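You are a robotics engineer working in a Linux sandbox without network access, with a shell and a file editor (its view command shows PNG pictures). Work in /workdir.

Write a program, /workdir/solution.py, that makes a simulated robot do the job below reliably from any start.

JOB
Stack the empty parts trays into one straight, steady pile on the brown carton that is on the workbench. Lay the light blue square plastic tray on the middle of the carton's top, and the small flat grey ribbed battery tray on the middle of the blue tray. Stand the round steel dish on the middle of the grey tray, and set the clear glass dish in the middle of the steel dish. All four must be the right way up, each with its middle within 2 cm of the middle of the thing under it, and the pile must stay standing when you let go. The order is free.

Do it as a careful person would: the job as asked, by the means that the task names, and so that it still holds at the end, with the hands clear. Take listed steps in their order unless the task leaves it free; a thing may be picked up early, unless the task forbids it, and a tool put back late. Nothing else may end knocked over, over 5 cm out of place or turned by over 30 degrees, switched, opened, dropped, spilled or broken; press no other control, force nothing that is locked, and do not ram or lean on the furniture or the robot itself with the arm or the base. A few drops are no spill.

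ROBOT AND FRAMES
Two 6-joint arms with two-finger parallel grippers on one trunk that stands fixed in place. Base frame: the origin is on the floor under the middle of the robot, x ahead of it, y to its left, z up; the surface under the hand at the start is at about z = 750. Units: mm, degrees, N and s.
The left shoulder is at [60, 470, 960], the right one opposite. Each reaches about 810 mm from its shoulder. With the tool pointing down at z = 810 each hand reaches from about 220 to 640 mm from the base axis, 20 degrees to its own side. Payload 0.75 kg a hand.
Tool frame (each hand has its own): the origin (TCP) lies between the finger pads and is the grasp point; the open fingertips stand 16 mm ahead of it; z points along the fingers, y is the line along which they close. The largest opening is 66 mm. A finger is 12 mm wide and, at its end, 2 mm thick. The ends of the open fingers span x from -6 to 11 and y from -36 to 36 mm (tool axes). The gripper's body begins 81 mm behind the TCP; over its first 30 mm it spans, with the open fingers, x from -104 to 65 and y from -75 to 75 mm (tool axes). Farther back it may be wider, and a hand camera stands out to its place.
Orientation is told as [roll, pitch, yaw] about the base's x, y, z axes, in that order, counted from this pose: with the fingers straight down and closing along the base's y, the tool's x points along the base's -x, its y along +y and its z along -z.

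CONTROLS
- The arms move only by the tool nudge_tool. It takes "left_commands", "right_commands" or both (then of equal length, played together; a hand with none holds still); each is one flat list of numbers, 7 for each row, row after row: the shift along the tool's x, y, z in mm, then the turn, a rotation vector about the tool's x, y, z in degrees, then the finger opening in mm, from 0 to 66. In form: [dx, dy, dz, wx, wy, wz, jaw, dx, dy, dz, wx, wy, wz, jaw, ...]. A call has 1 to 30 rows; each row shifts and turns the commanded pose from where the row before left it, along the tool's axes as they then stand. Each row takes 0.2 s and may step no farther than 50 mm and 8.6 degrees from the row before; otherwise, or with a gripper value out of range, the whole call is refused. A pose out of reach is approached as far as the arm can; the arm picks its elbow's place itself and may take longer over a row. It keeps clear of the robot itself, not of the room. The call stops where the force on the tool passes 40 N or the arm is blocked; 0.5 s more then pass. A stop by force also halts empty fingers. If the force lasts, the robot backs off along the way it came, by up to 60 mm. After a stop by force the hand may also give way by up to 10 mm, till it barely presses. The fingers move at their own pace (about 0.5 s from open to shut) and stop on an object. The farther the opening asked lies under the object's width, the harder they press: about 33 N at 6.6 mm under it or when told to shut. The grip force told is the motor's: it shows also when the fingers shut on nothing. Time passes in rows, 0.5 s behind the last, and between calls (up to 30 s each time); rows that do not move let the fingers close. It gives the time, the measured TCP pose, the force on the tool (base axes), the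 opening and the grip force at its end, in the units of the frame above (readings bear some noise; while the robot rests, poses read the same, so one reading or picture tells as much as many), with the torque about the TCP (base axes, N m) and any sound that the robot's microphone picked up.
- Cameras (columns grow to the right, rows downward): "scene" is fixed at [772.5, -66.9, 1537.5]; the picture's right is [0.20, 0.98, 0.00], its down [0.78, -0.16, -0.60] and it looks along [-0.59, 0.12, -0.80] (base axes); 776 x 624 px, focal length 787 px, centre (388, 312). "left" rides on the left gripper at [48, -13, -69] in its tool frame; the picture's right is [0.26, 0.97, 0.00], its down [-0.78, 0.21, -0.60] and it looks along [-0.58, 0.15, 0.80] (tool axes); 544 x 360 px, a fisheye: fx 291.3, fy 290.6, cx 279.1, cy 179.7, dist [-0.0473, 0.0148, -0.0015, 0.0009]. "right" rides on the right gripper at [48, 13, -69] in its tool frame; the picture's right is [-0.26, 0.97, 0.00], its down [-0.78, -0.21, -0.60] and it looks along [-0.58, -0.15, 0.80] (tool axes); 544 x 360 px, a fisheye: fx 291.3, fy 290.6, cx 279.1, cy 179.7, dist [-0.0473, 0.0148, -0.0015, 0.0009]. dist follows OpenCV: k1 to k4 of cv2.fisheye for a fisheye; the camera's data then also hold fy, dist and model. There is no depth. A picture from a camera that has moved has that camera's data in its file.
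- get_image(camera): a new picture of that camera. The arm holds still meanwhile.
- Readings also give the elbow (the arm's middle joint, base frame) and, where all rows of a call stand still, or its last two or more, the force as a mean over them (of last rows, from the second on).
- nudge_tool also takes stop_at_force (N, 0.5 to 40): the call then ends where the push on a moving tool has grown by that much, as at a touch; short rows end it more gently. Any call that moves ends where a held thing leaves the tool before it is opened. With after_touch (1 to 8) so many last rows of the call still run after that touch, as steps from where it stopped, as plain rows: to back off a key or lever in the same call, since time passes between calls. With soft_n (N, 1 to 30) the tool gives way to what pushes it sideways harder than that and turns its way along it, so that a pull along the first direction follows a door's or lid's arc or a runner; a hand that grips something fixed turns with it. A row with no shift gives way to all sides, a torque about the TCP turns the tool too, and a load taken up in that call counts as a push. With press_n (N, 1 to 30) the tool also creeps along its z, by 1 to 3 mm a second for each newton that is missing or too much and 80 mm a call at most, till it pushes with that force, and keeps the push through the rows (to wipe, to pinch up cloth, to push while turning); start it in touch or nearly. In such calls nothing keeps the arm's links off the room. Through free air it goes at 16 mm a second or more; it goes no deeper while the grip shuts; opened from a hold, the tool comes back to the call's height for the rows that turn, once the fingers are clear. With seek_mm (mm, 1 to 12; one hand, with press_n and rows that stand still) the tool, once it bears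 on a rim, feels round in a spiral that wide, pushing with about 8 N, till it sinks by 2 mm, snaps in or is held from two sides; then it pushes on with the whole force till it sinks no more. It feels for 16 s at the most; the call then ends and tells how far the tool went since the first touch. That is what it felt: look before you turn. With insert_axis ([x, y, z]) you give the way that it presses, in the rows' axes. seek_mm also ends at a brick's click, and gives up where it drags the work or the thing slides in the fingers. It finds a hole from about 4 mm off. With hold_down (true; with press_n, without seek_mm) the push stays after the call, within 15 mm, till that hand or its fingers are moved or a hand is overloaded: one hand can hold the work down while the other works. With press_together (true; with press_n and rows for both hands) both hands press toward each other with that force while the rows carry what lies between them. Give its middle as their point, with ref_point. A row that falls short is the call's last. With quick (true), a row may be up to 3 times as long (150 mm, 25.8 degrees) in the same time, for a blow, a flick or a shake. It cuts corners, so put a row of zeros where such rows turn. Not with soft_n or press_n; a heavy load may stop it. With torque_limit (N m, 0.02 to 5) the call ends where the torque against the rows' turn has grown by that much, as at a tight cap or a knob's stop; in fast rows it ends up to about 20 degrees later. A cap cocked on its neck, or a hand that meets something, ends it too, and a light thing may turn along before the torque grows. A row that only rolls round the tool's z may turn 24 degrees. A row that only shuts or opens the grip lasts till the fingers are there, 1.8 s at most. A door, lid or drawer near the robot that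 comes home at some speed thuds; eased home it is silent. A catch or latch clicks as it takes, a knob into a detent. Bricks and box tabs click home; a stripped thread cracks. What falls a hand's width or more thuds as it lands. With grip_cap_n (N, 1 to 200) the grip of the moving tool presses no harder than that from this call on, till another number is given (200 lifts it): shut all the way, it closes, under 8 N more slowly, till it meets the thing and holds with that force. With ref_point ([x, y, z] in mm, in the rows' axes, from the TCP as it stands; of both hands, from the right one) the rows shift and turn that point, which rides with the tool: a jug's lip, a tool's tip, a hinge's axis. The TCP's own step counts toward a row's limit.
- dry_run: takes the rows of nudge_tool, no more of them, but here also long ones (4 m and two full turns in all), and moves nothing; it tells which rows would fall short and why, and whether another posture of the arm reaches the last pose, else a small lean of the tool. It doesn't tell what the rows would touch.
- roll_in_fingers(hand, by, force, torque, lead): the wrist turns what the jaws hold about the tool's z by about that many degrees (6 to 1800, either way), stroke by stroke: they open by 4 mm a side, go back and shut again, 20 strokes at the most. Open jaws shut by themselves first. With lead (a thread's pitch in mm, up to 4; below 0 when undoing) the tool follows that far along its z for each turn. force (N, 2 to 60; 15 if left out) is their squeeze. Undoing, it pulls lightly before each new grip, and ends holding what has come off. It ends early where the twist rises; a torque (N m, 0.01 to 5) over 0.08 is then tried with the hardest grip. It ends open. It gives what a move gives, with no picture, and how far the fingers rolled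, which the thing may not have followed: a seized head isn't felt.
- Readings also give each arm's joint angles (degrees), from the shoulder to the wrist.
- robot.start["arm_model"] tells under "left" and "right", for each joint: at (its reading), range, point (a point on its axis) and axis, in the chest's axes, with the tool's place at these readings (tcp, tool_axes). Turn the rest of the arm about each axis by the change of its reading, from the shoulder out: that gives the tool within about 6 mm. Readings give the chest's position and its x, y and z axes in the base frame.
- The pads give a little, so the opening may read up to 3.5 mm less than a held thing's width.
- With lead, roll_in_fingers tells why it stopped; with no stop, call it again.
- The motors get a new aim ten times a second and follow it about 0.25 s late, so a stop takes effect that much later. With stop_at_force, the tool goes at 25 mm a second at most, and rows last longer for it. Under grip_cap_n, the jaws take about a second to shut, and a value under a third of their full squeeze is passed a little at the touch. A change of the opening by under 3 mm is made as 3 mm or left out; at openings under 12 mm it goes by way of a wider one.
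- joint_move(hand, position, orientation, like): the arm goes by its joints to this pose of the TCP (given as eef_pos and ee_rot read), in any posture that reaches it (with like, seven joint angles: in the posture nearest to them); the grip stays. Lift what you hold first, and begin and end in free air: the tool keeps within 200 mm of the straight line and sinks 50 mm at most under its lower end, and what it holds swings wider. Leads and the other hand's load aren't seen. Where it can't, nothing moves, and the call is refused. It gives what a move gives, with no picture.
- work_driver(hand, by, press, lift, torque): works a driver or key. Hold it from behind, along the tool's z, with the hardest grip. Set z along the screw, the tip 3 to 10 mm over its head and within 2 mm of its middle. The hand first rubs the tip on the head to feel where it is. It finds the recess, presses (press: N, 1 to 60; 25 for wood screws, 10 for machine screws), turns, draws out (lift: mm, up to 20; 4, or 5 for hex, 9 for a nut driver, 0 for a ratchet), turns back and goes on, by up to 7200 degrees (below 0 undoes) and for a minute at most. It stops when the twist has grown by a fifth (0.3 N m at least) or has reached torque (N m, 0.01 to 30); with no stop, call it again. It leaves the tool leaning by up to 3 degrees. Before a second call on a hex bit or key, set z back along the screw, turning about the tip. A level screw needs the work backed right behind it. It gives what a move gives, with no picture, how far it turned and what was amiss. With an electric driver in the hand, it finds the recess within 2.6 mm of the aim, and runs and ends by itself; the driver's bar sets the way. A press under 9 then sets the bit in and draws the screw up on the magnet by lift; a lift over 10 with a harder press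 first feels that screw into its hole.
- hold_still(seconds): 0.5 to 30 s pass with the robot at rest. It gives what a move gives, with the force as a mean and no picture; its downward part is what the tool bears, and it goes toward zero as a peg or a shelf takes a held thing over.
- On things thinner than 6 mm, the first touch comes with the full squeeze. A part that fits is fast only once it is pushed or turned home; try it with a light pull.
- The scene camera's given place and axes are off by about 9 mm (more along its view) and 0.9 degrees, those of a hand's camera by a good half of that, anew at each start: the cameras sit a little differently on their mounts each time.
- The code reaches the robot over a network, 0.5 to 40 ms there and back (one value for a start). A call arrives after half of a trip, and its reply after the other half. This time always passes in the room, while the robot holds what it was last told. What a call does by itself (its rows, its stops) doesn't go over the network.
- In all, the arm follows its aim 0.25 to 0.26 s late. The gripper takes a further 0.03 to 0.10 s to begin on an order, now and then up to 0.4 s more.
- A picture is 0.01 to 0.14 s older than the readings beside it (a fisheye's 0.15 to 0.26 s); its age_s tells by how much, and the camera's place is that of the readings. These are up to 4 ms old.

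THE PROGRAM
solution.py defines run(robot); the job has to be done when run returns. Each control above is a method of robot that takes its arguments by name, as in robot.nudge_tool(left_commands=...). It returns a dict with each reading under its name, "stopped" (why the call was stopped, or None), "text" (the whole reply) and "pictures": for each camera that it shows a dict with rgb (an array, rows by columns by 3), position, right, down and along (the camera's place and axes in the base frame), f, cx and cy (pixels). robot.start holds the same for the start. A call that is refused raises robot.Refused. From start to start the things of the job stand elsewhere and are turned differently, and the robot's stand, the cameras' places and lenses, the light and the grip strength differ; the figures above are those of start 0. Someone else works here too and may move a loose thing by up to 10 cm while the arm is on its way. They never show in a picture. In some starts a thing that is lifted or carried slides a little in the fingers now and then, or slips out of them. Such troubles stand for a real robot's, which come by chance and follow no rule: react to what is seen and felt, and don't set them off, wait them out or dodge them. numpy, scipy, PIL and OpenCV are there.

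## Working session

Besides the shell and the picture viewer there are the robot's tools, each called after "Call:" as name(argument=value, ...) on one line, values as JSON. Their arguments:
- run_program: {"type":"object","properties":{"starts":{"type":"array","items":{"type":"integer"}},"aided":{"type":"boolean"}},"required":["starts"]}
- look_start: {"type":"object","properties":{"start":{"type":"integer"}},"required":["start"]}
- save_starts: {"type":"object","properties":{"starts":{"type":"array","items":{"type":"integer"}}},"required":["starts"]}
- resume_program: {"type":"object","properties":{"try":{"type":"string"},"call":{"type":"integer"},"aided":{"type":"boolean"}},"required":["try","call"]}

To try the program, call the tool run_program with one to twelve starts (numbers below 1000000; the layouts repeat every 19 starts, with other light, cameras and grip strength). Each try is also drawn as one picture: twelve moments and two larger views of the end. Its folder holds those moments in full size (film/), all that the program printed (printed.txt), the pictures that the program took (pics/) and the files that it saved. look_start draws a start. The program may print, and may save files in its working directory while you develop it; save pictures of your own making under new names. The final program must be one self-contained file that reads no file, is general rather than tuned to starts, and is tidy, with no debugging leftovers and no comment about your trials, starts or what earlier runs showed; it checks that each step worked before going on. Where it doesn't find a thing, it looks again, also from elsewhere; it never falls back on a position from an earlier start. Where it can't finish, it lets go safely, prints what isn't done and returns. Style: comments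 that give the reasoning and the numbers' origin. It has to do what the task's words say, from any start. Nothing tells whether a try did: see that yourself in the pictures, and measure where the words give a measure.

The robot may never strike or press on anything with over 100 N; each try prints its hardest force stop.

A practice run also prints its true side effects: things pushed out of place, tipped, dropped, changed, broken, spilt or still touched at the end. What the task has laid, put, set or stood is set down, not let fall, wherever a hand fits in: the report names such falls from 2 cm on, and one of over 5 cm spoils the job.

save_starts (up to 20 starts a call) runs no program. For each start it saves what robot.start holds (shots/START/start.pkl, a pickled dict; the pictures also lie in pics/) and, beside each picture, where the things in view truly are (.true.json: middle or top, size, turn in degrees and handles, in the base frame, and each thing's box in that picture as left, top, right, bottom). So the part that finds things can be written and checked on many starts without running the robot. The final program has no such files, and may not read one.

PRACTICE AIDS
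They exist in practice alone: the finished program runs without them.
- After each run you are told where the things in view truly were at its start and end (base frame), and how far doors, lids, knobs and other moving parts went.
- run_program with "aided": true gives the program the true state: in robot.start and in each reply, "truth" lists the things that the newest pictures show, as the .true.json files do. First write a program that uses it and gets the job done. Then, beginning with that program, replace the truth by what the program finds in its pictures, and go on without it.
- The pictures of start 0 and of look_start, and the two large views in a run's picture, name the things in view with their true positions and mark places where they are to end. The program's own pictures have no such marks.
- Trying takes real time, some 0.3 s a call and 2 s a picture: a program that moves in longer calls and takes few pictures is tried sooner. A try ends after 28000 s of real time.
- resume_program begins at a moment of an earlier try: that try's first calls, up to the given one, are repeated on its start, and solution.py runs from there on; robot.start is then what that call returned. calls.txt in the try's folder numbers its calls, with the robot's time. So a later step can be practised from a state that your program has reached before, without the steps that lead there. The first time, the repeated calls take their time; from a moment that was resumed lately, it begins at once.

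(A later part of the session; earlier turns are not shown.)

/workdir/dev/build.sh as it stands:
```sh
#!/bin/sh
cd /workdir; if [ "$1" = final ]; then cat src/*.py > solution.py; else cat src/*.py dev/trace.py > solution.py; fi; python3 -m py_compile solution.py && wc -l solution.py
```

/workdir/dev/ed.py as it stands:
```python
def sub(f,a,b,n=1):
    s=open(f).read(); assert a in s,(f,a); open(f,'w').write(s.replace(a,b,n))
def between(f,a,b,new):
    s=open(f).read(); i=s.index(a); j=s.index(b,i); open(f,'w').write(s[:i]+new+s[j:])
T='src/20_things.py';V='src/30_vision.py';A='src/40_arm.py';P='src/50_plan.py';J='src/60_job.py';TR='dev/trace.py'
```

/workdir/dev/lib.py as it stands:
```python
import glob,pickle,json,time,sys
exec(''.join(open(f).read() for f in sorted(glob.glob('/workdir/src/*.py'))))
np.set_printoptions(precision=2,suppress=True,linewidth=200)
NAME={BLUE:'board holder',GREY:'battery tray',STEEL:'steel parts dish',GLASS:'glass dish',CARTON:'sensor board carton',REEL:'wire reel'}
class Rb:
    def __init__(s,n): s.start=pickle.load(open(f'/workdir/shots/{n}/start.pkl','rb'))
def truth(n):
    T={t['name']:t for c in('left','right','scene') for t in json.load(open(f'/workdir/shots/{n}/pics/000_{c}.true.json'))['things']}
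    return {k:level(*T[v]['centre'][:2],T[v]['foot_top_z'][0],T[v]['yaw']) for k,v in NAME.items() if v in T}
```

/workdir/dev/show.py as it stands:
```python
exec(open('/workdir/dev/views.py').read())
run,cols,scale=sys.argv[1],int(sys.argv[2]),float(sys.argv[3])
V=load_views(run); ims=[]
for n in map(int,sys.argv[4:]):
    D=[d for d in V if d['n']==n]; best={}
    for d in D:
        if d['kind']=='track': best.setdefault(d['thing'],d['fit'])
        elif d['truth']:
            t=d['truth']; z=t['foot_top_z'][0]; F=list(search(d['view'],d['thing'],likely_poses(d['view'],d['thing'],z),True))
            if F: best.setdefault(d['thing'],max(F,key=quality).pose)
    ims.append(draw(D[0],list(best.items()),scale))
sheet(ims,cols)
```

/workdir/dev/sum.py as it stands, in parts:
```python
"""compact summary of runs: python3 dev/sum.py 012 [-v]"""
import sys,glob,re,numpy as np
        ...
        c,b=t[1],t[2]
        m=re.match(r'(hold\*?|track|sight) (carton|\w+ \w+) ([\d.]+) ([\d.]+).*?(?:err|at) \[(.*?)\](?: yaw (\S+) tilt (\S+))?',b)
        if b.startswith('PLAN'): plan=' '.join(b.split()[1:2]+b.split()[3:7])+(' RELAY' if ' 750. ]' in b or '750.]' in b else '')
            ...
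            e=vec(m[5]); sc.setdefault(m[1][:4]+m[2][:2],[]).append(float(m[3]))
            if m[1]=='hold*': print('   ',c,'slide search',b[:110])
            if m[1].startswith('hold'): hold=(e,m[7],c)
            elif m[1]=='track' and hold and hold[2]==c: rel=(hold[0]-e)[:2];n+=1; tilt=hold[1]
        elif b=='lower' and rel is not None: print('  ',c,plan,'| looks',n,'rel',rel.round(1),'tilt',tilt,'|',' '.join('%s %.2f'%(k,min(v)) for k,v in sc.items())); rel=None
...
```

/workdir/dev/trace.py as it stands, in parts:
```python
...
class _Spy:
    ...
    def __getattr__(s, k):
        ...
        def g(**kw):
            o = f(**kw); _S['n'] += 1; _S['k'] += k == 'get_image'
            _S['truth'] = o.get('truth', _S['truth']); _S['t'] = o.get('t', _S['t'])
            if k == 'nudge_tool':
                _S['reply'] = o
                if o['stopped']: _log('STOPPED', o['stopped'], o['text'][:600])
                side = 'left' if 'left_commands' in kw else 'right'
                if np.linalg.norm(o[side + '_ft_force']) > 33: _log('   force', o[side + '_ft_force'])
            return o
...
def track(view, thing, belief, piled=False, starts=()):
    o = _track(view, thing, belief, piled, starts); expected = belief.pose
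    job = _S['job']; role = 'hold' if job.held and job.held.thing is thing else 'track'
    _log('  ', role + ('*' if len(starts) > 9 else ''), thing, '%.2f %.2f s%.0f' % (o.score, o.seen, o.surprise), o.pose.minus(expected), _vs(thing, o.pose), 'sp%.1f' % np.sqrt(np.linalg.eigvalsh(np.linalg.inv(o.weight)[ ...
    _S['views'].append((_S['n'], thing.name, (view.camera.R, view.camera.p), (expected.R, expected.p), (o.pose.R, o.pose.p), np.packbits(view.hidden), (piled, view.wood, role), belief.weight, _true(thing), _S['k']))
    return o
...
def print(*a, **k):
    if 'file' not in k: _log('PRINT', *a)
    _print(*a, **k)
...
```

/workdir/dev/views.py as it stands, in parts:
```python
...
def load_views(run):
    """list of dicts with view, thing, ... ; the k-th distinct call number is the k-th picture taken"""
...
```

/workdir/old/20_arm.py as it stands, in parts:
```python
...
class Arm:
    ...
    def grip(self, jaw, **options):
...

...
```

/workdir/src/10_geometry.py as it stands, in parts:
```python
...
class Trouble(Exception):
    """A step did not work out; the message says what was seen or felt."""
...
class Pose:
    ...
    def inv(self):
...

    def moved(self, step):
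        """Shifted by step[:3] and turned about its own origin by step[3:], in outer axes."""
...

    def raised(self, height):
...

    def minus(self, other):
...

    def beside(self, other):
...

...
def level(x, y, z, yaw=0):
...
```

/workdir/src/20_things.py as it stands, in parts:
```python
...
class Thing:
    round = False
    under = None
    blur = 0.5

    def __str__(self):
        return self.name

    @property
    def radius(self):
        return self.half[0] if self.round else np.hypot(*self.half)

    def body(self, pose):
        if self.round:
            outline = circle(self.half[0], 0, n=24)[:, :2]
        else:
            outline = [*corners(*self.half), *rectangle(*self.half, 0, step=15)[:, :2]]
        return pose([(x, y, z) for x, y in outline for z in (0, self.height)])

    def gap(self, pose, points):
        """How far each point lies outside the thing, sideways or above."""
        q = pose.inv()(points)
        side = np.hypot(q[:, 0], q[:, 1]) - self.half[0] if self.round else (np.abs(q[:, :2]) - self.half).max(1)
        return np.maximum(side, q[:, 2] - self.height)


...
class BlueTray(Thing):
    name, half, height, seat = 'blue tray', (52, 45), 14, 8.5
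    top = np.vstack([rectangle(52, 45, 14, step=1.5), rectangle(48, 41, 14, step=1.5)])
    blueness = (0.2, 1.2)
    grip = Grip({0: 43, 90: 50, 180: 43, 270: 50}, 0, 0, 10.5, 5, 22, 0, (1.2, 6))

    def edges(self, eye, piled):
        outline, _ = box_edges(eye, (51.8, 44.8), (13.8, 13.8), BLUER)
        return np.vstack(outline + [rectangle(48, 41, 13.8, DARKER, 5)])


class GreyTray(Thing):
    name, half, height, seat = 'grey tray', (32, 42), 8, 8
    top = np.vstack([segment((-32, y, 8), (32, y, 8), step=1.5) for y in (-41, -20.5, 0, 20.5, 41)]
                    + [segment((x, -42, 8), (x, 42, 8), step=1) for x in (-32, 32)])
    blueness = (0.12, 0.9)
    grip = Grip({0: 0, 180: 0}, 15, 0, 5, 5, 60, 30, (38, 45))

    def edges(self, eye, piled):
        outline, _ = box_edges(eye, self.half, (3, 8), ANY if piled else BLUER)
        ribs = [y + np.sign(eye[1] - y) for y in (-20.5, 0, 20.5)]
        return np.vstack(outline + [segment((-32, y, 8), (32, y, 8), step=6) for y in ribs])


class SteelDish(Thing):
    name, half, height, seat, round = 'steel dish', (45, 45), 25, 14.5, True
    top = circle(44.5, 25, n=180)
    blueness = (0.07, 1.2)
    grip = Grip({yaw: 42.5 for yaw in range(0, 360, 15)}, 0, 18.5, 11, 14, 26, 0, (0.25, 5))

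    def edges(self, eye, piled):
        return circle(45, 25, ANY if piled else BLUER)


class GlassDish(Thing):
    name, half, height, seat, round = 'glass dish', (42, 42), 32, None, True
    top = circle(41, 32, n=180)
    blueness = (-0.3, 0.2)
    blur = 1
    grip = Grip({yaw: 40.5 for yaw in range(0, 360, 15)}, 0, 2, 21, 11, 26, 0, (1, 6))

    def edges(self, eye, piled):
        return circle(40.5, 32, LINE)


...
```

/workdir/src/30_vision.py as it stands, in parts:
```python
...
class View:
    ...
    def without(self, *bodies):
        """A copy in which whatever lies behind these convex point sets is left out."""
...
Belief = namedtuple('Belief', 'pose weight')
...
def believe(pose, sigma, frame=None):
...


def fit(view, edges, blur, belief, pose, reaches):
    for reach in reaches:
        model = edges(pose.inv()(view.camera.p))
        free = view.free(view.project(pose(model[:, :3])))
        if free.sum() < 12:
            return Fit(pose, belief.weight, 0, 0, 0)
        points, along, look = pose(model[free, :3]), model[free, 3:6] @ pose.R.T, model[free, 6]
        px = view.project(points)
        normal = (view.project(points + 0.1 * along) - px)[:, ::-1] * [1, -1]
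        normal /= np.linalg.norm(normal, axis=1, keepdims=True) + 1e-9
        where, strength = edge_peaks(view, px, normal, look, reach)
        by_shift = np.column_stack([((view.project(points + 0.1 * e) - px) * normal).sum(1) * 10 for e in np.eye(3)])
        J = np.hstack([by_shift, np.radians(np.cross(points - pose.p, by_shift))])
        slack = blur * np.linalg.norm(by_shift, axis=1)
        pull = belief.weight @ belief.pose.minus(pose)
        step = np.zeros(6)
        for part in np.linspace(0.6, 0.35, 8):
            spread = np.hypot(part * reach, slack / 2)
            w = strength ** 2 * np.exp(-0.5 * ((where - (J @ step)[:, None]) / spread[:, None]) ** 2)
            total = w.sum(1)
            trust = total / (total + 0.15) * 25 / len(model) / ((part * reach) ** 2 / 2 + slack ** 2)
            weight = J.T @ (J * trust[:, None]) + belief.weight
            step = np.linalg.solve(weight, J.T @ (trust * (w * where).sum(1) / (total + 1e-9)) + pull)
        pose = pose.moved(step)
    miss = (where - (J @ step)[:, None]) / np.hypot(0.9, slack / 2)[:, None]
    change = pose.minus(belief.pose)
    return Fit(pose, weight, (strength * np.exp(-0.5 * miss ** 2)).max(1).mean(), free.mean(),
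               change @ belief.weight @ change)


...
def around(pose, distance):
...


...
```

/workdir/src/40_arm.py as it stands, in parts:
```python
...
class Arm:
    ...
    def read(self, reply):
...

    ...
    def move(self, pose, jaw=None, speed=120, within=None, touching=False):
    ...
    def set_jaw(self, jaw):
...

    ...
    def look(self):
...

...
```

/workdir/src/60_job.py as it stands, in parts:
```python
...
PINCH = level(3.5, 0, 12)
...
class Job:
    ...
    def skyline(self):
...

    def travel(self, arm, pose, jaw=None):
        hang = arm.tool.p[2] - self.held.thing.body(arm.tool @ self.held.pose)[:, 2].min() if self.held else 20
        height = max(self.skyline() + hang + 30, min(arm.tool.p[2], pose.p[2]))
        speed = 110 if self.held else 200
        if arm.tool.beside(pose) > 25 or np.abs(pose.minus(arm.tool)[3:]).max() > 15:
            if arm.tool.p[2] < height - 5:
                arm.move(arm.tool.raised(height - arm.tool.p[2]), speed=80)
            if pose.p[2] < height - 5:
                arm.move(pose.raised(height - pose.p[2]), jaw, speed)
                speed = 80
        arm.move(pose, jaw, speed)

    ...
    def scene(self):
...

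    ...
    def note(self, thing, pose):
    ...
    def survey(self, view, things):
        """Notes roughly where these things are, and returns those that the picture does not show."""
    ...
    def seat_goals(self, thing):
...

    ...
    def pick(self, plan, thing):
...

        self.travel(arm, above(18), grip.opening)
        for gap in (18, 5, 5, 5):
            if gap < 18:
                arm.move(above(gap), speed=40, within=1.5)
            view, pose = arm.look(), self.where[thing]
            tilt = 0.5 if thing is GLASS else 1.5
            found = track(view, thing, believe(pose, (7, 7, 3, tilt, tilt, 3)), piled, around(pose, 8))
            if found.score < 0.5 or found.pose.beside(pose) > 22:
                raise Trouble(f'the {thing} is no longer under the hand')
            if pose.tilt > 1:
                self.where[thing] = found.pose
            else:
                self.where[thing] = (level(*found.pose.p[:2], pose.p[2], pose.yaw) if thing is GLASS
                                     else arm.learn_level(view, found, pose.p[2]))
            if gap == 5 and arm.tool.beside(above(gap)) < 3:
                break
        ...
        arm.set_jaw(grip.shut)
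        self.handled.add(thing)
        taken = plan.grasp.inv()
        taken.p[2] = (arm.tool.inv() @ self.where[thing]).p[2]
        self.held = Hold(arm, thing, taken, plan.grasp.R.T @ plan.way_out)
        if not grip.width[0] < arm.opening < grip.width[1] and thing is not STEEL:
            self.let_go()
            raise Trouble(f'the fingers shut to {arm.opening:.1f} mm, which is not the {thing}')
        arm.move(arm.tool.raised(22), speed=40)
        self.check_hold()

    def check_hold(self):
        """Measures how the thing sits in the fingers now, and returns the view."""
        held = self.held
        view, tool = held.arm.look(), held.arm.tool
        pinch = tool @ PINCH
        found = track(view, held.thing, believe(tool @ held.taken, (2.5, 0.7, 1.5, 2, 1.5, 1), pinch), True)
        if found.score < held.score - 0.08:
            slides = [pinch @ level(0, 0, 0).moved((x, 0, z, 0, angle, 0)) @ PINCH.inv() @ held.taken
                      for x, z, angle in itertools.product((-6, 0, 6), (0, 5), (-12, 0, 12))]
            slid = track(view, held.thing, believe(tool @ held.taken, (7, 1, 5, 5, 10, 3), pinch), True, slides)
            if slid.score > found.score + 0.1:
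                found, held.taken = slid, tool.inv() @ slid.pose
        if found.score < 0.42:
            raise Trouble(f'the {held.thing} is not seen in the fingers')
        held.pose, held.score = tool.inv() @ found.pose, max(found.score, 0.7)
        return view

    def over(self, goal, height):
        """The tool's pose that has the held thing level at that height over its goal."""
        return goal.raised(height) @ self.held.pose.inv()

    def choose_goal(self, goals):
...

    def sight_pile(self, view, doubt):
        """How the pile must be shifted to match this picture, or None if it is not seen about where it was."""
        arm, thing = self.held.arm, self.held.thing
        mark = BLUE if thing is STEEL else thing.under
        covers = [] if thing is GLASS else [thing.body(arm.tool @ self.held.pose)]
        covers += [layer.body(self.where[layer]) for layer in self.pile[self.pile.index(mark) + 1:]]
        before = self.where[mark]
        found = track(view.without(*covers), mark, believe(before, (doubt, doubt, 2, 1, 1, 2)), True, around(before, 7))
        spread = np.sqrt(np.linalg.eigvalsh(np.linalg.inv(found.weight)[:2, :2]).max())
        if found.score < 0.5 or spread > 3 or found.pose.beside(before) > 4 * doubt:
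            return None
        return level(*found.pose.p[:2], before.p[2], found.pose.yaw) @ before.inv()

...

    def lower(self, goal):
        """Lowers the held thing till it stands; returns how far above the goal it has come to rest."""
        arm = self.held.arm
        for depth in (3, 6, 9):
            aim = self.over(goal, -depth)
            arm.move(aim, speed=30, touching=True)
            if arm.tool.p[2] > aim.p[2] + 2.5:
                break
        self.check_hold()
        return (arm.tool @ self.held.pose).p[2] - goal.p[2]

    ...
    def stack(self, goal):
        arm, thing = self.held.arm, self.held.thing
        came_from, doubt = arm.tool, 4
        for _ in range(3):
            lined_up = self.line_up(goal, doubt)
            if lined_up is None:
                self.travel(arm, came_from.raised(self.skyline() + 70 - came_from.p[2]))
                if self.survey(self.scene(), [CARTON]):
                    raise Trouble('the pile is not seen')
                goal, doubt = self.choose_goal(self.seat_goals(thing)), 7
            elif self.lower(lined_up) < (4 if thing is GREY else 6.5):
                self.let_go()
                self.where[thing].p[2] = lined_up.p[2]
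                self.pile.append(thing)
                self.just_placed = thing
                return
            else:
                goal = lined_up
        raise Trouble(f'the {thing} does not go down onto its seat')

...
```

```bash
cd /workdir && cat > dev/lg.sh <<'E'
#!/bin/sh
# lg.sh run from to
awk -v a=$2 -v b=$3 '$2 ~ /^#/ {n=substr($2,2)+0; if(n>=a&&n<=b){$1="";print}}' /workdir/runs/$1/log.txt | sed 's/  */ /g; s/\[ /[/g; s/ tray//; s/ dish//; s/yaw 0 //' | cut -c1-135
E
chmod +x dev/lg.sh; dev/lg.sh 012_start3 80 200 | grep -v "PILE\|inspect_pile"
```

```text
 #80 track steel 0.86 0.93 s0 [-0.6 -1.6 -0.3 -0.2 -0.4 -0. ] err [-6.1 -2.9 -0.8] tilt 0.4/0 sp0.7
 #83 track steel 0.86 0.87 s0 [0.2 0.6 0.5 -0.2 -0.1 0. ] err [-6.3 -2.9 0. ] tilt 0.2/0 sp0.7
 #84 move touch [0.3 2.5 1.8 0.5 -0.3 0.1]
 #85 jaw 0 0.7 33.0 bias [1.6 0.1 -0.1 -4.8 1.5 -1. ]
 #87 hold steel 0.85 0.62 s1 [1.1 -0.5 -1.5 0.6 -0.4 0.5] err [-7. -4.2 -0.2] tilt 0.6/1 sp0.9
 #87 line_up
 #89 STOPPED stopped in row 18 (right hand): the held thing left the tool; the commanded pose is now the measured one t: 125.6
 #89 PRINT Trouble: the right arm was stopped: stopped in row 18 (right hand): the held thing left the tool; the commanded pose is now 
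 #89 find
 #91 sight steel 0.66 1.00 z816 err [52.1 143.3 66.5] tilt 0.2/0 | 0.60 1.00 z750 err [-4.8 -3.5 -0.6] yaw 0 tilt 0.2/0
 #91 PLAN steel left 0.8 lean 14 [515. 3. 42. 47.] [515. 8. 43. 36.] goal [515.4 55.2 816.5] 4
 #93 sight carton 0.76 0.74 z750 err [2. -1.4 0.2] tilt 0.2/0
 #93 track blue 0.89 0.88 s0 [-0.5 -0. 0.4 0.3 0.2 0.1] err [1.5 -1.5 0.4] yaw -0 tilt 0.4/0 sp0.7
 #93 track grey 0.66 1.00 s1 [-2.6 -1.8 -0.2 -0. -0.1 0. ] err [1.8 -1.2 -0.7] tilt 0.1/0 sp0.9
 #95 sight steel 0.75 0.58 z750 err [1.4 -1.2 -1.1] tilt 0.1/0 | 0.55 0.70 z808 err [-5. 56.3 50.6] yaw 0 tilt 4.2/0
 #97 sight steel 0.85 1.00 z750 err [0.8 -1.7 -0.5] tilt 0.5/0
 #97 PLAN steel left 2.5 lean 22 [569. 3. 41. 36.] [514. 12. 37. 18.] goal [525.4 55.6 816.5] 19
 #97 pick
 #100 track steel 0.82 0.80 s0 [-0.6 1.2 1.6 0.1 -0.1 0. ] err [0.5 -0.8 1.1] tilt 0.2/0 sp0.7
 #105 track steel 0.82 0.81 s0 [-0. -0.2 0.6 -0. 0.1 0. ] err [0. -1. 0.1] tilt 0.1/0 sp0.6
 #106 move touch [0.9 -0.2 0.2 0.3 -0.4 -0.2]
 #107 jaw 0 1.6 32.6 bias [0.4 0. 0.1 -0.4 -1.2 -1.5]
 #108 move [-2.6 3.7 -13.6 1.2 0.9 -0.2]
 #109 hold steel 0.80 0.52 s1 [-0.2 -0.1 -1.6 -0.6 1.4 -0.4] err [2.3 -1.7 -1.3] tilt 2.1/3 sp0.9
 #109 line_up
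 #112 hold steel 0.86 0.53 s1 [-0.2 -0. -2. -1.2 1.3 -0.5] err [2.8 -1.4 -0.9] tilt 0.3/1 sp0.9
 #112 track blue 0.93 0.14 s0 [1.1 1.3 -0. -0. 0. 0.6] err [1.5 -1.2 -0. ] tilt 0.0/0 sp4.0
 #114 sight carton 0.87 0.69 z750 err [0.4 0.7 4.3] yaw -1 tilt 0.7/0 | 0.71 0.59 z750 err [5.8 6.1 -2.8] yaw -0 tilt 1.8/0
 #114 line_up
 #116 hold steel 0.86 0.53 s2 [-0.2 0. -2.1 -1.3 1.3 -0.6] err [3.1 -0.6 -0.8] tilt 0.2/1 sp0.9
 #116 track blue 0.93 0.18 s0 [-0.5 -0.6 0. 0. 0. 0.5] err [-0.9 0.7 0. ] tilt 0.0/0 sp7.0
 #118 sight carton 0.87 0.68 z750 err [0.6 1. 4.6] yaw -1 tilt 0.6/0 | 0.71 0.67 z750 err [5.6 5.9 -3.1] yaw -0 tilt 1.8/0
 #118 line_up
 #120 hold steel 0.73 0.53 s6 [0.2 -0.6 -2.8 -2.9 0.1 -0.8] err [2.7 -0.3 -2.2] tilt 1.9/4 sp0.9
 #120 hold* steel 0.90 0.52 s0 [0.6 -1.4 -2. -4.9 -0.4 -1.8] err [2.9 -0.7 -1.4] tilt 3.9/4 sp1.6
 #120 track blue 0.94 0.17 s0 [-0.7 -0.8 0. 0. 0. 0.5] err [-0.8 0.7 0. ] tilt 0.0/0 sp7.0
 #122 sight carton 0.87 0.69 z750 err [0.5 0.8 4.4] yaw -1 tilt 0.6/0 | 0.71 0.58 z750 err [5.7 6. -2.8] yaw -0 tilt 1.8/0
 #122 PRINT Trouble: the steel does not go down onto its seat.
 #123 put_on_bench
 #126 hold steel 0.89 0.52 s0 [-0. 0.1 -0. 0.2 -0.2 0.1] err [2.2 0. -1.6] tilt 0.3/1 sp0.9
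 #126 lower
 #127 move touch [0.2 0.5 1.7 0.1 -0.1 0.1]
 #128 move touch [2.1 -2.2 4.6 0. -0.4 -0.3]
 #129 hold steel 0.89 0.51 s0 [0. 0.2 0.9 1.1 -0.6 0.3] err [1.3 0.5 -1.2] tilt 1.1/1 sp0.9
 #129 let_go
 #131 jaw 22 22.1 0.0 bias [0.4 0. 0.1 -0.4 -1.2 -1.5]
 #132 PLAN steel left 0.7 lean 5 [445. 26. 40. -3.] [526. 9. 50. 50.] goal [524.7 59.5 816.5] 35
 #135 sight carton 0.79 0.73 z750 err [-0.1 -3.2 -0.6] yaw -1 tilt 0.3/0
 #135 track blue 0.87 0.89 s0 [0.4 -0.1 0.2 0.2 0.4 -0.2] err [-0.1 -3. 0.2] yaw -0 tilt 0.4/0 sp0.7
 #135 track grey 0.65 1.00 s1 [-2.6 -1.4 0.6 -0.2 -0.1 -0.3] err [-0.2 -2.1 0.1] yaw -1 tilt 0.3/0 sp0.8
 #137 sight steel 0.85 1.00 z750 err [-0.1 -1.3 -0.5] tilt 1.2/0 | 0.53 1.00 z808 err [146.4 -80.9 58.4] yaw 0 tilt 4.5/0
 #137 PLAN steel left 0.7 lean 5 [447. 26. 40. -2.] [529. 9. 51. 50.] goal [524.4 55.3 816.5] 35
 #137 pick
 #140 track steel 0.76 0.80 s0 [0.7 0.1 -0.2 0. -0.4 -0. ] err [0.7 -1.4 -0.7] tilt 0.4/0 sp0.6
 #144 track steel 0.74 0.78 s0 [-1.4 0.7 0.2 0.2 0.2 0. ] err [-0.6 -0.3 -0.3] tilt 0.3/0 sp0.6
 #145 move touch [2.5 2.5 0.3 0.2 -0. 0.4]
 #146 jaw 0 0.7 32.5 bias [0.3 -0. 0.1 -0.2 -1.3 -1.6]
 #148 hold steel 0.85 0.50 s4 [-0.1 0.3 -1. -2. -1. -0.2] err [3. -1.3 -1. ] tilt 1.9/2 sp0.9
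 #148 line_up
 #151 hold steel 0.81 0.50 s3 [-0. 0.6 -1.3 -1.9 0.2 -0.2] err [3.9 -2. -0.5] tilt 0.5/1 sp0.9
 #151 track blue 0.84 0.17 s1 [2.8 0.5 -0. 0. 0. 0.4] err [2.7 -2.5 -0. ] tilt 0.0/0 sp1.3
 #153 hold steel 0.79 0.50 s3 [0. 0.7 -1.4 -1.6 0.2 -0.1] err [3.5 -2.3 -0.8] tilt 0.0/1 sp0.9
 #153 track blue 0.92 0.11 s1 [2.5 1.5 -0.2 -0. -0. 0.1] err [2.3 -1.4 -0.2] yaw -0 tilt 0.0/0 sp1.8
 #155 hold steel 0.78 0.50 s3 [0. 0.5 -1.1 -1.9 -0.1 -0.2] err [3.5 -2. -0.6] tilt 0.4/1 sp0.9
 #155 track blue 0.95 0.10 s0 [0.7 -0.6 0.1 -0. 0. 0.2] err [0.6 -3.6 0.1] yaw -0 tilt 0.0/0 sp4.0
 #158 sight carton 0.86 0.68 z750 err [0.5 0.8 4.3] yaw -1 tilt 0.6/0 | 0.72 0.59 z750 err [5.7 6.2 -2.7] yaw -0 tilt 1.8/0
 #158 line_up
 #160 hold steel 0.68 0.51 s7 [-0.3 0.9 -4.1 -0.7 2.5 -0.2] err [2.4 -2.3 1.8] tilt 2.2/1 sp0.9
 #160 hold* steel 0.84 0.51 s2 [1.8 0.3 -6.7 -0.9 0.3 -0.1] err [4. -2.9 -0.7] tilt 0.8/1 sp1.7
 #160 track blue 0.91 0.12 s0 [2.2 -4. 0.1 0. 0. 0.2] err [2.5 -2.8 0.1] yaw -0 tilt 0.0/0 sp2.0
 #162 hold steel 0.77 0.53 s6 [-1.2 -0.2 -3.8 -0.3 2.6 -0.3] err [2. -1.3 2.2] tilt 2.7/2 sp0.9
 #162 track blue 0.93 0.10 s0 [2.4 -2. 0.1 -0. 0. 0.2] err [2.6 -0.8 0.1] yaw -0 tilt 0.0/0 sp7.0
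 #165 sight carton 0.86 0.68 z750 err [0.3 0.7 4.2] yaw -1 tilt 0.6/0 | 0.71 0.68 z750 err [5.5 6. -3. ] yaw -1 tilt 1.8/0
 #165 line_up
 #167 hold steel 0.72 0.53 s7 [-1.1 0.1 -4.6 0.5 2.9 -0.2] err [2. -1.6 1.2] tilt 1.0/1 sp0.9
 #167 track blue 0.94 0.10 s0 [3.1 -2.6 0.1 0. 0. 0.2] err [3.2 -1.4 0.1] yaw -0 tilt 0.0/0 sp7.0
 #169 sight carton 0.87 0.68 z750 err [0.3 0.7 4.2] yaw -1 tilt 0.7/0 | 0.71 0.68 z750 err [5.4 5.9 -3.2] yaw -1 tilt 1.8/0
 #169 PRINT Trouble: the steel does not go down onto its seat.
 #170 put_on_bench
 #172 hold steel 0.86 0.53 s7 [-0.6 -1. -4.3 -2.1 2.1 -0.4] err [0.9 -2.3 1.9] tilt 0.9/1 sp0.9
 #172 lower
 #173 move touch [-1.3 1.1 3.8 0.1 -0.3 0.4]
 #174 hold steel 0.81 0.52 s2 [-0. -0.3 -1.4 -1.2 -0.2 -0.2] err [0.8 -2.5 1.3] tilt 2.8/5 sp0.9
 #174 let_go
 #176 jaw 22 21.6 0.1 bias [0.3 -0. 0.1 -0.2 -1.3 -1.6]
 #177 PLAN steel left 0.7 lean 5 [441. 26. 41. -4.] [526. 9. 50. 50.] goal [524.5 59.5 816.5] 35
 #180 sight carton 0.78 0.74 z750 err [0.5 -3.3 -0.4] yaw -0 tilt 0.5/0
 #180 track blue 0.89 0.90 s0 [0. 0. 0.1 0.1 0.4 0.1] err [0.4 -3.2 0.1] yaw -0 tilt 0.4/0 sp0.7
 #180 track grey 0.61 1.00 s1 [-2.4 -1.6 -0.4 0.2 0.2 0.2] err [0.5 -2.6 -0.9] tilt 0.3/0 sp0.9
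 #182 sight steel 0.84 1.00 z750 err [0.2 -1.9 -0.7] tilt 0.7/0 | 0.53 1.00 z816 err [139.4 -79. 64.2] yaw 0 tilt 5.1/0
 #182 PLAN steel left 0.7 lean 5 [443. 26. 40. -3.] [530. 9. 51. 50.] goal [524.8 55.1 816.5] 35
 #182 pick
 #185 track steel 0.78 0.80 s0 [1. -0.1 0.6 -0.2 -0.4 0. ] err [1.6 -2.3 0.1] tilt 0.5/0 sp0.7
 #187 track steel 0.76 0.77 s0 [-0. 0.1 0.6 0. -0.2 0. ] err [1.6 -1.6 0.1] tilt 0.2/0 sp0.6
 #188 move touch [1.8 0.1 -0.6 0.2 0. 0.1]
 #189 jaw 0 0.7 33.4 bias [0.3 0. 0.1 -0.1 -1.4 -1.9]
 #191 hold steel 0.24 0.50 s1 [-0.5 1.6 -0.9 -0.6 0.5 0.1] err [2.5 -0.2 0.6] tilt 0.1/1 sp1.1
 #191 hold* steel 0.48 0.50 s6 [-0.1 -6.6 -7. -12.9 7.1 -4.7] err [4.4 -5.8 -6. ] tilt 14.0/1 sp1.8
 #191 line_up
 #195 hold steel 0.47 0.50 s6 [-0.9 -2.4 -4.5 -0.1 3.9 -0.1] err [3.3 -7.9 -9.5] tilt 4.0/15 sp1.0
 #195 hold* steel 0.72 0.51 s6 [4.7 6.9 3.5 9.9 -11.5 4. ] err [5.6 -0.8 -1.9] tilt 14.9/15 sp2.0
 #195 track blue 0.91 0.13 s0 [1.5 1.1 -0.4 -0.1 -0. -0.1] err [1.8 -2. -0.4] yaw -0 tilt 0.1/0 sp1.2
 #197 hold steel 0.89 0.50 s1 [0.1 -0.7 0.7 -0.8 -1.1 -0.1] err [5.3 -1.7 -1.8] tilt 0.6/1 sp0.9
 #197 track blue 0.91 0.12 s0 [1.6 1.1 -0.4 -0. -0. 0. ] err [2. -2. -0.4] yaw -0 tilt 0.1/0 sp1.3
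 #199 hold steel 0.89 0.50 s1 [0.2 -0.6 0.7 -0.8 -1. -0.1] err [5.8 -2.5 -2.2] tilt 0.2/1 sp0.9
 #199 track blue 0.91 0.11 s0 [2.2 1.3 -0.2 -0. -0. 0. ] err [2.6 -1.9 -0.2] yaw -0 tilt 0.1/0 sp1.5
 #199 lower
 #200 move touch [0.5 -0.4 0.9 -0.2 -0.2 -0.3]
```

View /workdir/runs/012_start3/film.png

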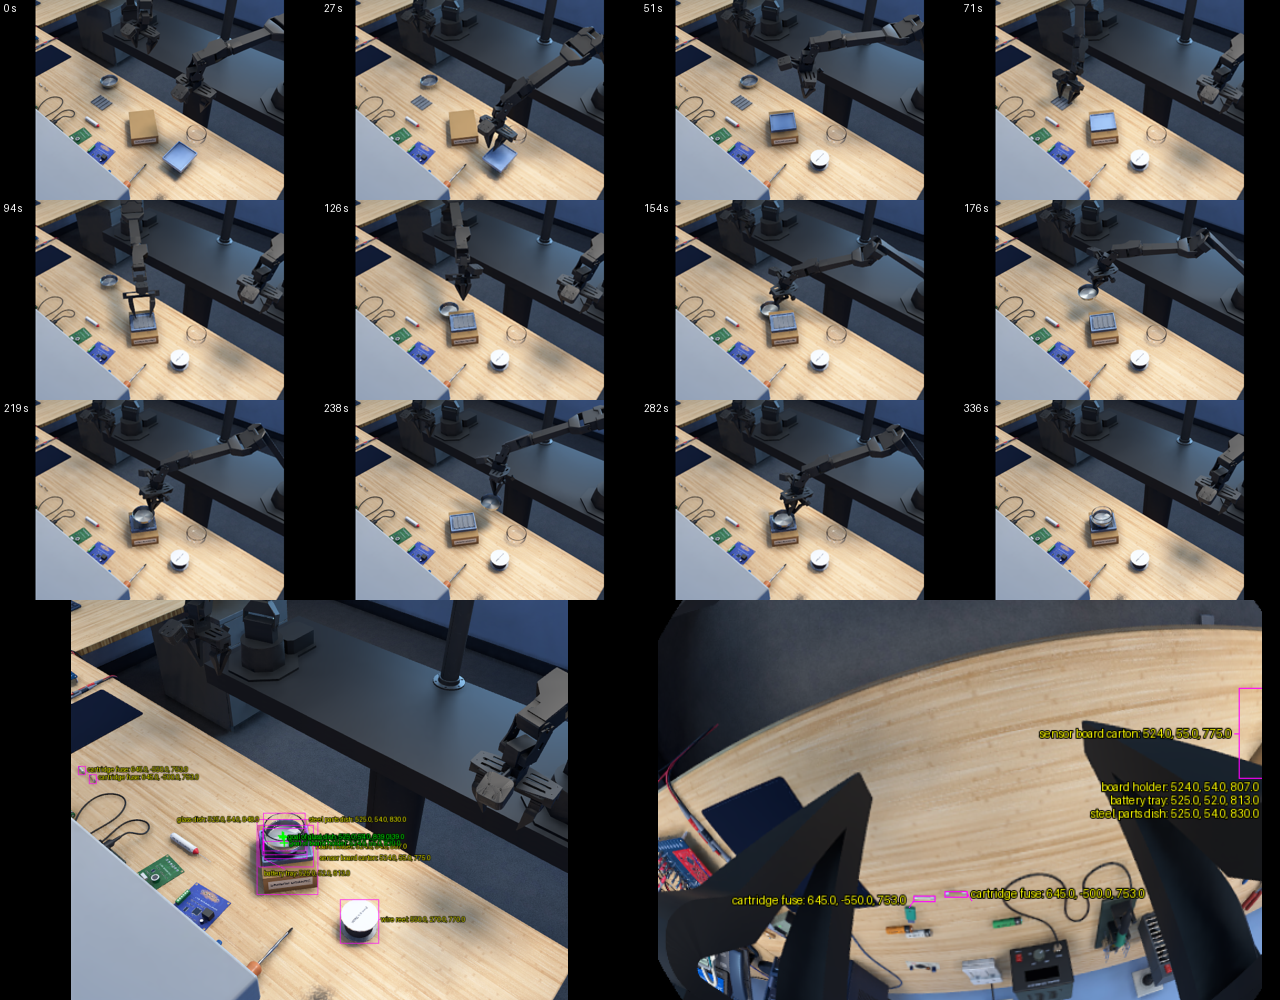

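```bash
cd /workdir && python3 dev/show.py 012_start3 3 1 116 151 155 160 167 172 191 195 197
```

```text
(no output)
```

View /tmp/m.png

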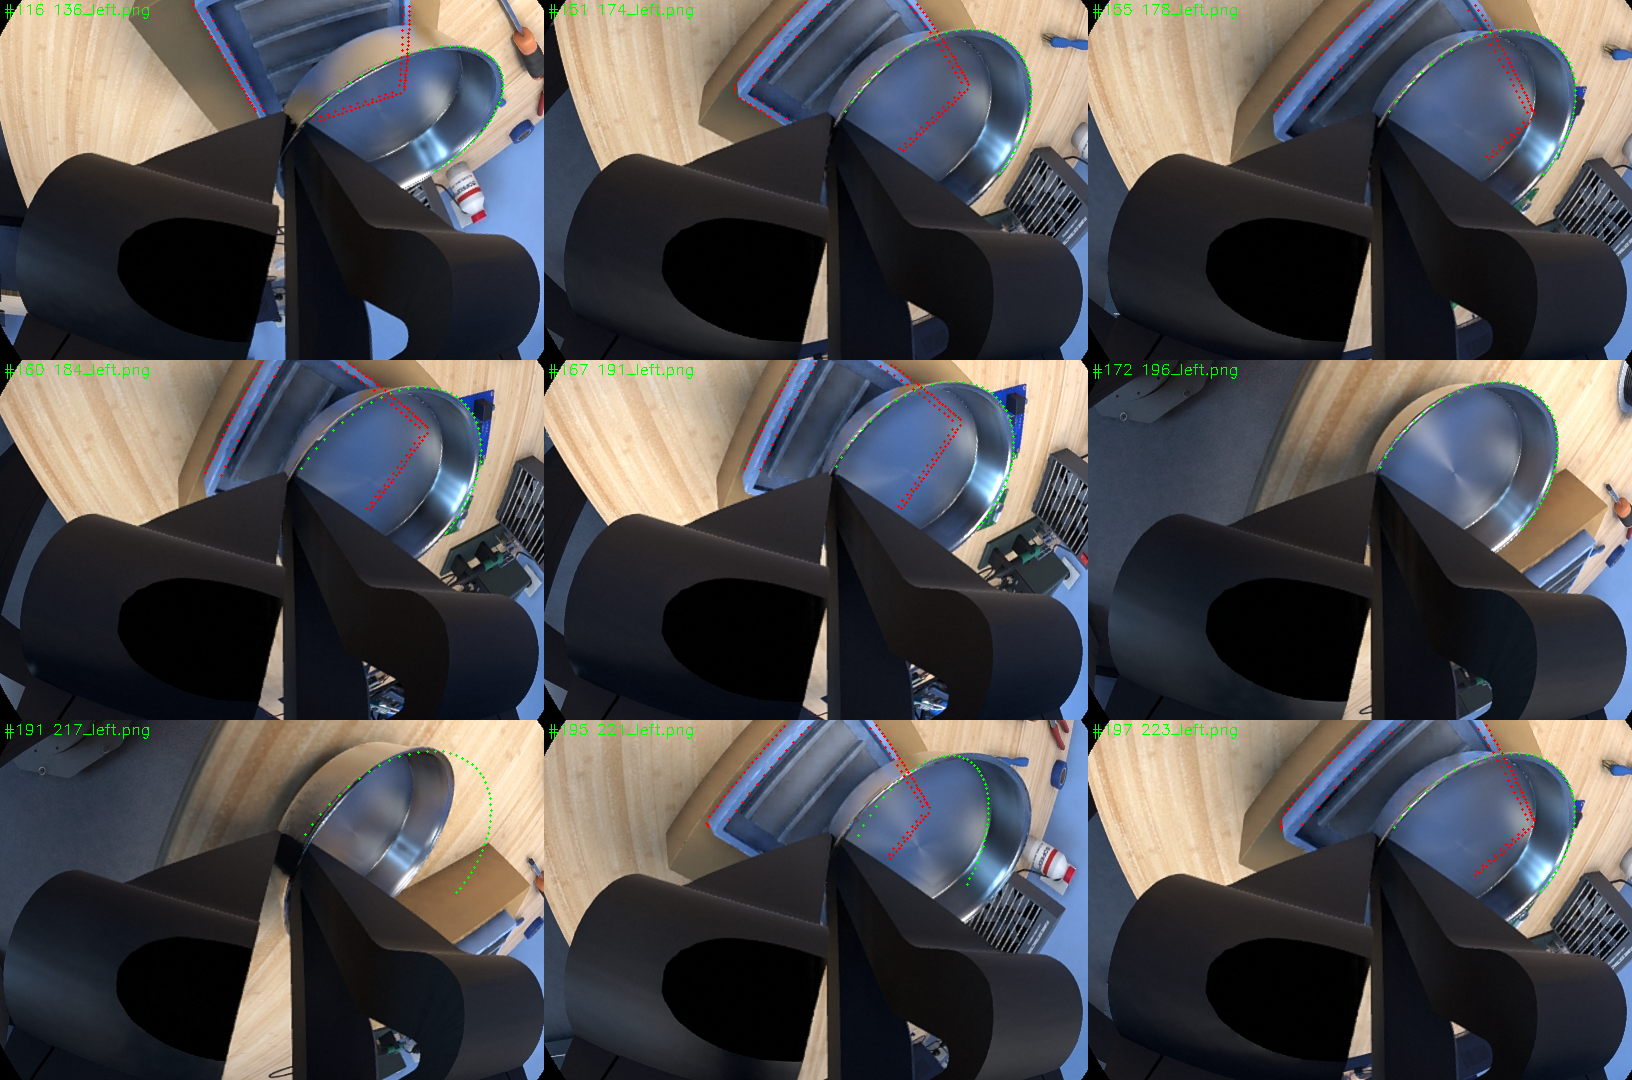

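```bash
cd /workdir && python3 - <<'E'
exec(open('dev/ed.py').read())
between(J,"    def check_hold","    def over",'''    def check_hold(self):
        """Measures how the thing sits in the fingers now, and returns the view."""
        held = self.held
        for least in (held.score - 0.15, 0.55, 0.45):
            view, tool = held.arm.look(), held.arm.tool
            pinch, taken = tool @ PINCH, tool @ held.taken
            firm = track(view, held.thing, believe(taken, (2.5, 0.7, 1.5, 2, 1.5, 1), pinch), True)
            slides = [pinch @ level(0, 0, 0).moved((x, 0, z, 0, angle, 0)) @ PINCH.inv() @ held.taken
                      for x, z, angle in itertools.product((-6, 0, 6), (0, 5), (-12, 0, 12))]
            slid = track(view, held.thing, believe(taken, (5, 1, 4, 4, 6, 2), pinch), True,
                         slides if firm.score < held.score - 0.08 else [firm.pose])
            found = slid if slid.score > firm.score + 0.06 else firm
            if found.score > least:
                held.pose, held.score = tool.inv() @ found.pose, max(found.score, 0.7)
                held.taken = held.pose if found is slid else held.taken
                return view
            held.arm.set_jaw(held.thing.grip.shut)
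        raise Trouble(f'the {held.thing} is not seen in the fingers')

''')
between(J,"    def sight_pile","    def lower",'''    def sight_pile(self, view, shift):
        """Refines the belief about how the pile must be shifted; None if it is not seen about there."""
        arm, thing = self.held.arm, self.held.thing
        shift = Belief(shift.pose, np.linalg.inv(np.linalg.inv(shift.weight) + np.diag([1.2, 1.2, 1, 0.3, 0.3, 0.5]) ** 2))
        for mark in {BLUE: [CARTON], GLASS: [STEEL, BLUE]}.get(thing, [BLUE, CARTON]):
            covers = [layer.body(shift.pose @ self.where[layer]) for layer in self.pile[self.pile.index(mark) + 1:]]
            covers += [] if mark is STEEL else [thing.body(arm.tool @ self.held.pose)]
            before = shift.pose @ self.where[mark]
            found = track(view.without(*covers), mark, Belief(before, shift.weight), True, around(before, 7))
            if found.seen > 0.08:
                if found.score < 0.45:
                    return None
                after = level(*found.pose.p[:2], before.p[2], found.pose.yaw)
                shift = Belief(after @ self.where[mark].inv(), found.weight)
            if spread(shift) < 2:
                break
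        return shift

    def line_up(self, goal, doubt):
        """Brings the held thing to just over its seat; returns the corrected goal, or None if the pile has gone."""
        arm, thing = self.held.arm, self.held.thing
        rim = thing.under.height - thing.under.seat
        shift = believe(level(0, 0, 0), (doubt, doubt, 2, 1, 1, 2))
        self.travel(arm, self.over(goal, rim + 35))
        for gap in (35, 16, 6, 6, 6, 6):
            if gap < 35:
                arm.move(self.over(shift.pose @ goal, rim + gap), speed=40, within=1.5 if gap == 6 else None)
            shift = self.sight_pile(self.check_hold(), shift)
            if shift is None or (shift.pose @ goal).beside(goal) > 8 + 2 * doubt or (gap == 6 and spread(shift) > 4.5):
                return None
            error = (arm.tool @ self.held.pose).minus(shift.pose @ goal)
            if gap == 6 and np.hypot(*error[:2]) < (2 if rim else 3) and np.abs(error[3:]).max() < 3:
                break
        for layer in self.pile:
            self.where[layer] = shift.pose @ self.where[layer]
        return shift.pose @ goal

''')
between(J,"        came_from, doubt = arm.tool, 4","            elif self.lower",'''        came_from, doubt = arm.tool, 5
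        for _ in range(3):
            lined_up = self.line_up(goal, doubt)
            if lined_up is None:
                self.travel(arm, came_from.raised(self.skyline() + 70 - came_from.p[2]))
                before = self.where[CARTON]
                if self.survey(self.scene(), [CARTON]):
                    raise Trouble('the pile is not seen')
                if self.where[CARTON].beside(before) < 10:
                    self.note(CARTON, before)
                    doubt = 3
                else:
                    goal, doubt = self.choose_goal(self.seat_goals(thing)), 7
''')
sub(J,"arm.move(arm.tool.raised(height - arm.tool.p[2]), speed=80)","arm.move(arm.tool.raised(height - arm.tool.p[2]), speed=80, within=8)")
sub(J,"arm.move(arm.tool.raised(22), speed=40)","arm.move(arm.tool.raised(22), speed=40, within=8)")
sub(V,"def fit(view",'''def spread(belief):
    """The standard deviation of the position in its least certain horizontal direction."""
    return np.sqrt(np.linalg.eigvalsh(np.linalg.inv(belief.weight)[:2, :2]).max())


def fit(view''')
sub(T,"0, 18.5, 11, 14, 26, 0,","0, 18.5, 10, 15, 26, 0,")
sub(T,"0, 2, 21, 11, 26, 0,","0, 2, 19, 13, 26, 0,")
sub(TR,"role + ('*' if len(starts) > 9 else '')","role + ('*' if len(starts) > 9 else '+' if role == 'hold' and starts else '')")
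sub(TR,"o['stopped'], o['text'][:600])","o['stopped'])")
sub('dev/sum.py',r"(hold\*?|track",r"(hold[*+]?|track")
sub('dev/sum.py',"            if m[1]=='hold*': print('   ',c,'slide search',b[:110])\n            if m[1].startswith('hold'): hold=(e,m[7],c)",
"            if m[1]=='hold': hold=(e,m[7],c,float(m[3]))\n            elif m[1].startswith('hold'):\n                if float(m[3])>hold[3]+0.06: print('   ',c,'slid from %.2f'%hold[3],re.sub(' +',' ',b)[:110]); hold=(e,m[7],c)")
sub('dev/sum.py',"rel=(hold[0]-e)[:2];n+=1; tilt=hold[1]","rel=(hold[0]-e)[:2];n+=1; tilt=hold[1]; hold=(*hold[:2],None)")
E
sh dev/build.sh
cat > /tmp/a.py <<'E'
exec(open('/workdir/dev/views.py').read())
rng=np.random.default_rng(0); R={}
for run in ('012_start0','012_start1','012_start3'):
    V=load_views(run); heldn={d['n'] for d in V if d['kind']=='track' and d['role']=='hold'}; sightn={d['n'] for d in V if d['kind']=='sight'}
    for d in V:
        if d['kind']!='track' or d['role']=='hold' or d['n'] in sightn or rng.random()<0.3: continue
        mark=d['n'] in heldn; th=d['thing']; key=('mark' if mark else 'pick',th.name)
        for k in range(4):
            a=rng.uniform(0,6.28); r=0 if k==0 else rng.uniform(18,100)
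            p=level(*d['fit'].p[:2],d['expected'].p[2],d['fit'].yaw).moved((r*np.cos(a),r*np.sin(a),0))
            t=0.5 if th is GLASS else 1.5
            f=track(d['view'],th,believe(p,(5,5,2,1,1,2) if mark else (7,7,3,t,t,3)),d['piled'],around(p,7))
            R.setdefault(key,[]).append((r,f.score,f.seen,spread(f),f.pose.beside(d['fit']),f.pose.beside(p)))
for k,v in R.items():
    v=np.array(v); good=v[v[:,0]==0]; bad=v[(v[:,0]>0)&(v[:,4]>6)&(v[:,5]<20)&(v[:,2]>0.08)]
    bad=bad[np.argsort(-bad[:,1])]
    print(k,'true score %.2f..%.2f'%(good[:,1].min(),good[:,1].max()),'n',len(bad),'false:',' '.join('%.2f/sp%.1f/r%d'%(b[1],b[3],b[0]) for b in bad[:7]))
E
python3 /tmp/a.py
```

```text
1140 solution.py
('pick', 'blue tray') true score 0.78..0.85 n 15 false: 0.41/sp5.2/r53 0.40/sp2.3/r40 0.33/sp4.5/r92 0.32/sp2.0/r32 0.32/sp1.8/r20 0.32/sp1.5/r46 0.13/sp5.9/r94
('mark', 'carton') true score 0.60..0.70 n 19 false: 0.61/sp5.0/r50 0.43/sp1.4/r60 0.33/sp4.8/r45 0.31/sp3.4/r29 0.22/sp4.4/r88 0.20/sp4.2/r73 0.14/sp3.3/r98
('pick', 'grey tray') true score 0.18..0.77 n 14 false: 0.66/sp1.0/r57 0.54/sp0.6/r24 0.35/sp2.0/r64 0.28/sp2.7/r23 0.19/sp2.9/r90 0.14/sp2.8/r63 0.13/sp2.1/r49
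('mark', 'blue tray') true score 0.77..0.95 n 45 false: 0.79/sp5.0/r56 0.74/sp5.0/r33 0.60/sp4.9/r57 0.57/sp5.0/r25 0.55/sp2.6/r29 0.52/sp2.5/r23 0.51/sp4.9/r21
('pick', 'steel dish') true score 0.74..0.86 n 22 false: 0.50/sp3.5/r26 0.13/sp4.6/r46 0.10/sp1.5/r98 0.10/sp1.5/r50 0.09/sp3.2/r96 0.09/sp3.5/r98 0.08/sp3.2/r57
('pick', 'glass dish') true score 0.72..0.79 n 14 false: 0.24/sp4.7/r81 0.16/sp4.4/r92 0.08/sp4.5/r69 0.08/sp3.7/r47 0.07/sp3.5/r36 0.07/sp2.3/r33 0.05/sp4.2/r44
('mark', 'steel dish') true score 0.54..0.72 n 23 false: 0.57/sp0.8/r18 0.54/sp2.4/r97 0.40/sp2.6/r91 0.38/sp0.8/r18 0.36/sp1.0/r32 0.36/sp3.3/r75 0.36/sp0.6/r24
```

```bash
cd /workdir && python3 - <<'E'
exec(open('dev/ed.py').read())
sub(T,"    blur = 0.5\n","    blur = 0.5\n    sure = 0.48\n")
sub(T,"    blueness = (0.2, 1.2)\n","    blueness = (0.2, 1.2)\n    sure = 0.62\n")
sub(T,"    blueness = (0.12, 0.9)\n","    blueness = (0.12, 0.9)\n    sure = 0.58\n")
between(J,"        shift = Belief(shift.pose, np.linalg.inv(","    def line_up",'''        for mark in {BLUE: [CARTON], GLASS: [BLUE, STEEL]}.get(thing, [BLUE, CARTON]):
            if mark is CARTON and thing is not BLUE and spread(shift) < 2:
                break
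            covers = [layer.body(shift.pose @ self.where[layer]) for layer in self.pile[self.pile.index(mark) + 1:]]
            covers += [] if mark is STEEL else [thing.body(arm.tool @ self.held.pose)]
            before = shift.pose @ self.where[mark]
            weight = np.linalg.inv(np.linalg.inv(shift.weight) + np.diag([1.2, 1.2, 1, 0.3, 0.3, 0.5]) ** 2)
            found = track(view.without(*covers), mark, Belief(before, weight), True, around(before, 7))
            if found.seen > 0.08:
                if found.score < mark.sure:
                    return None
                after = level(*found.pose.p[:2], before.p[2], found.pose.yaw)
                shift = Belief(after @ self.where[mark].inv(), found.weight)
        return shift

''')
sub(J,"if found.score < 0.5 or found.pose.beside(pose) > 22:","if found.score < thing.sure or spread(found) > 3 or found.pose.beside(pose) > 22:")
E
sh dev/build.sh
```

```text
1143 solution.py
```

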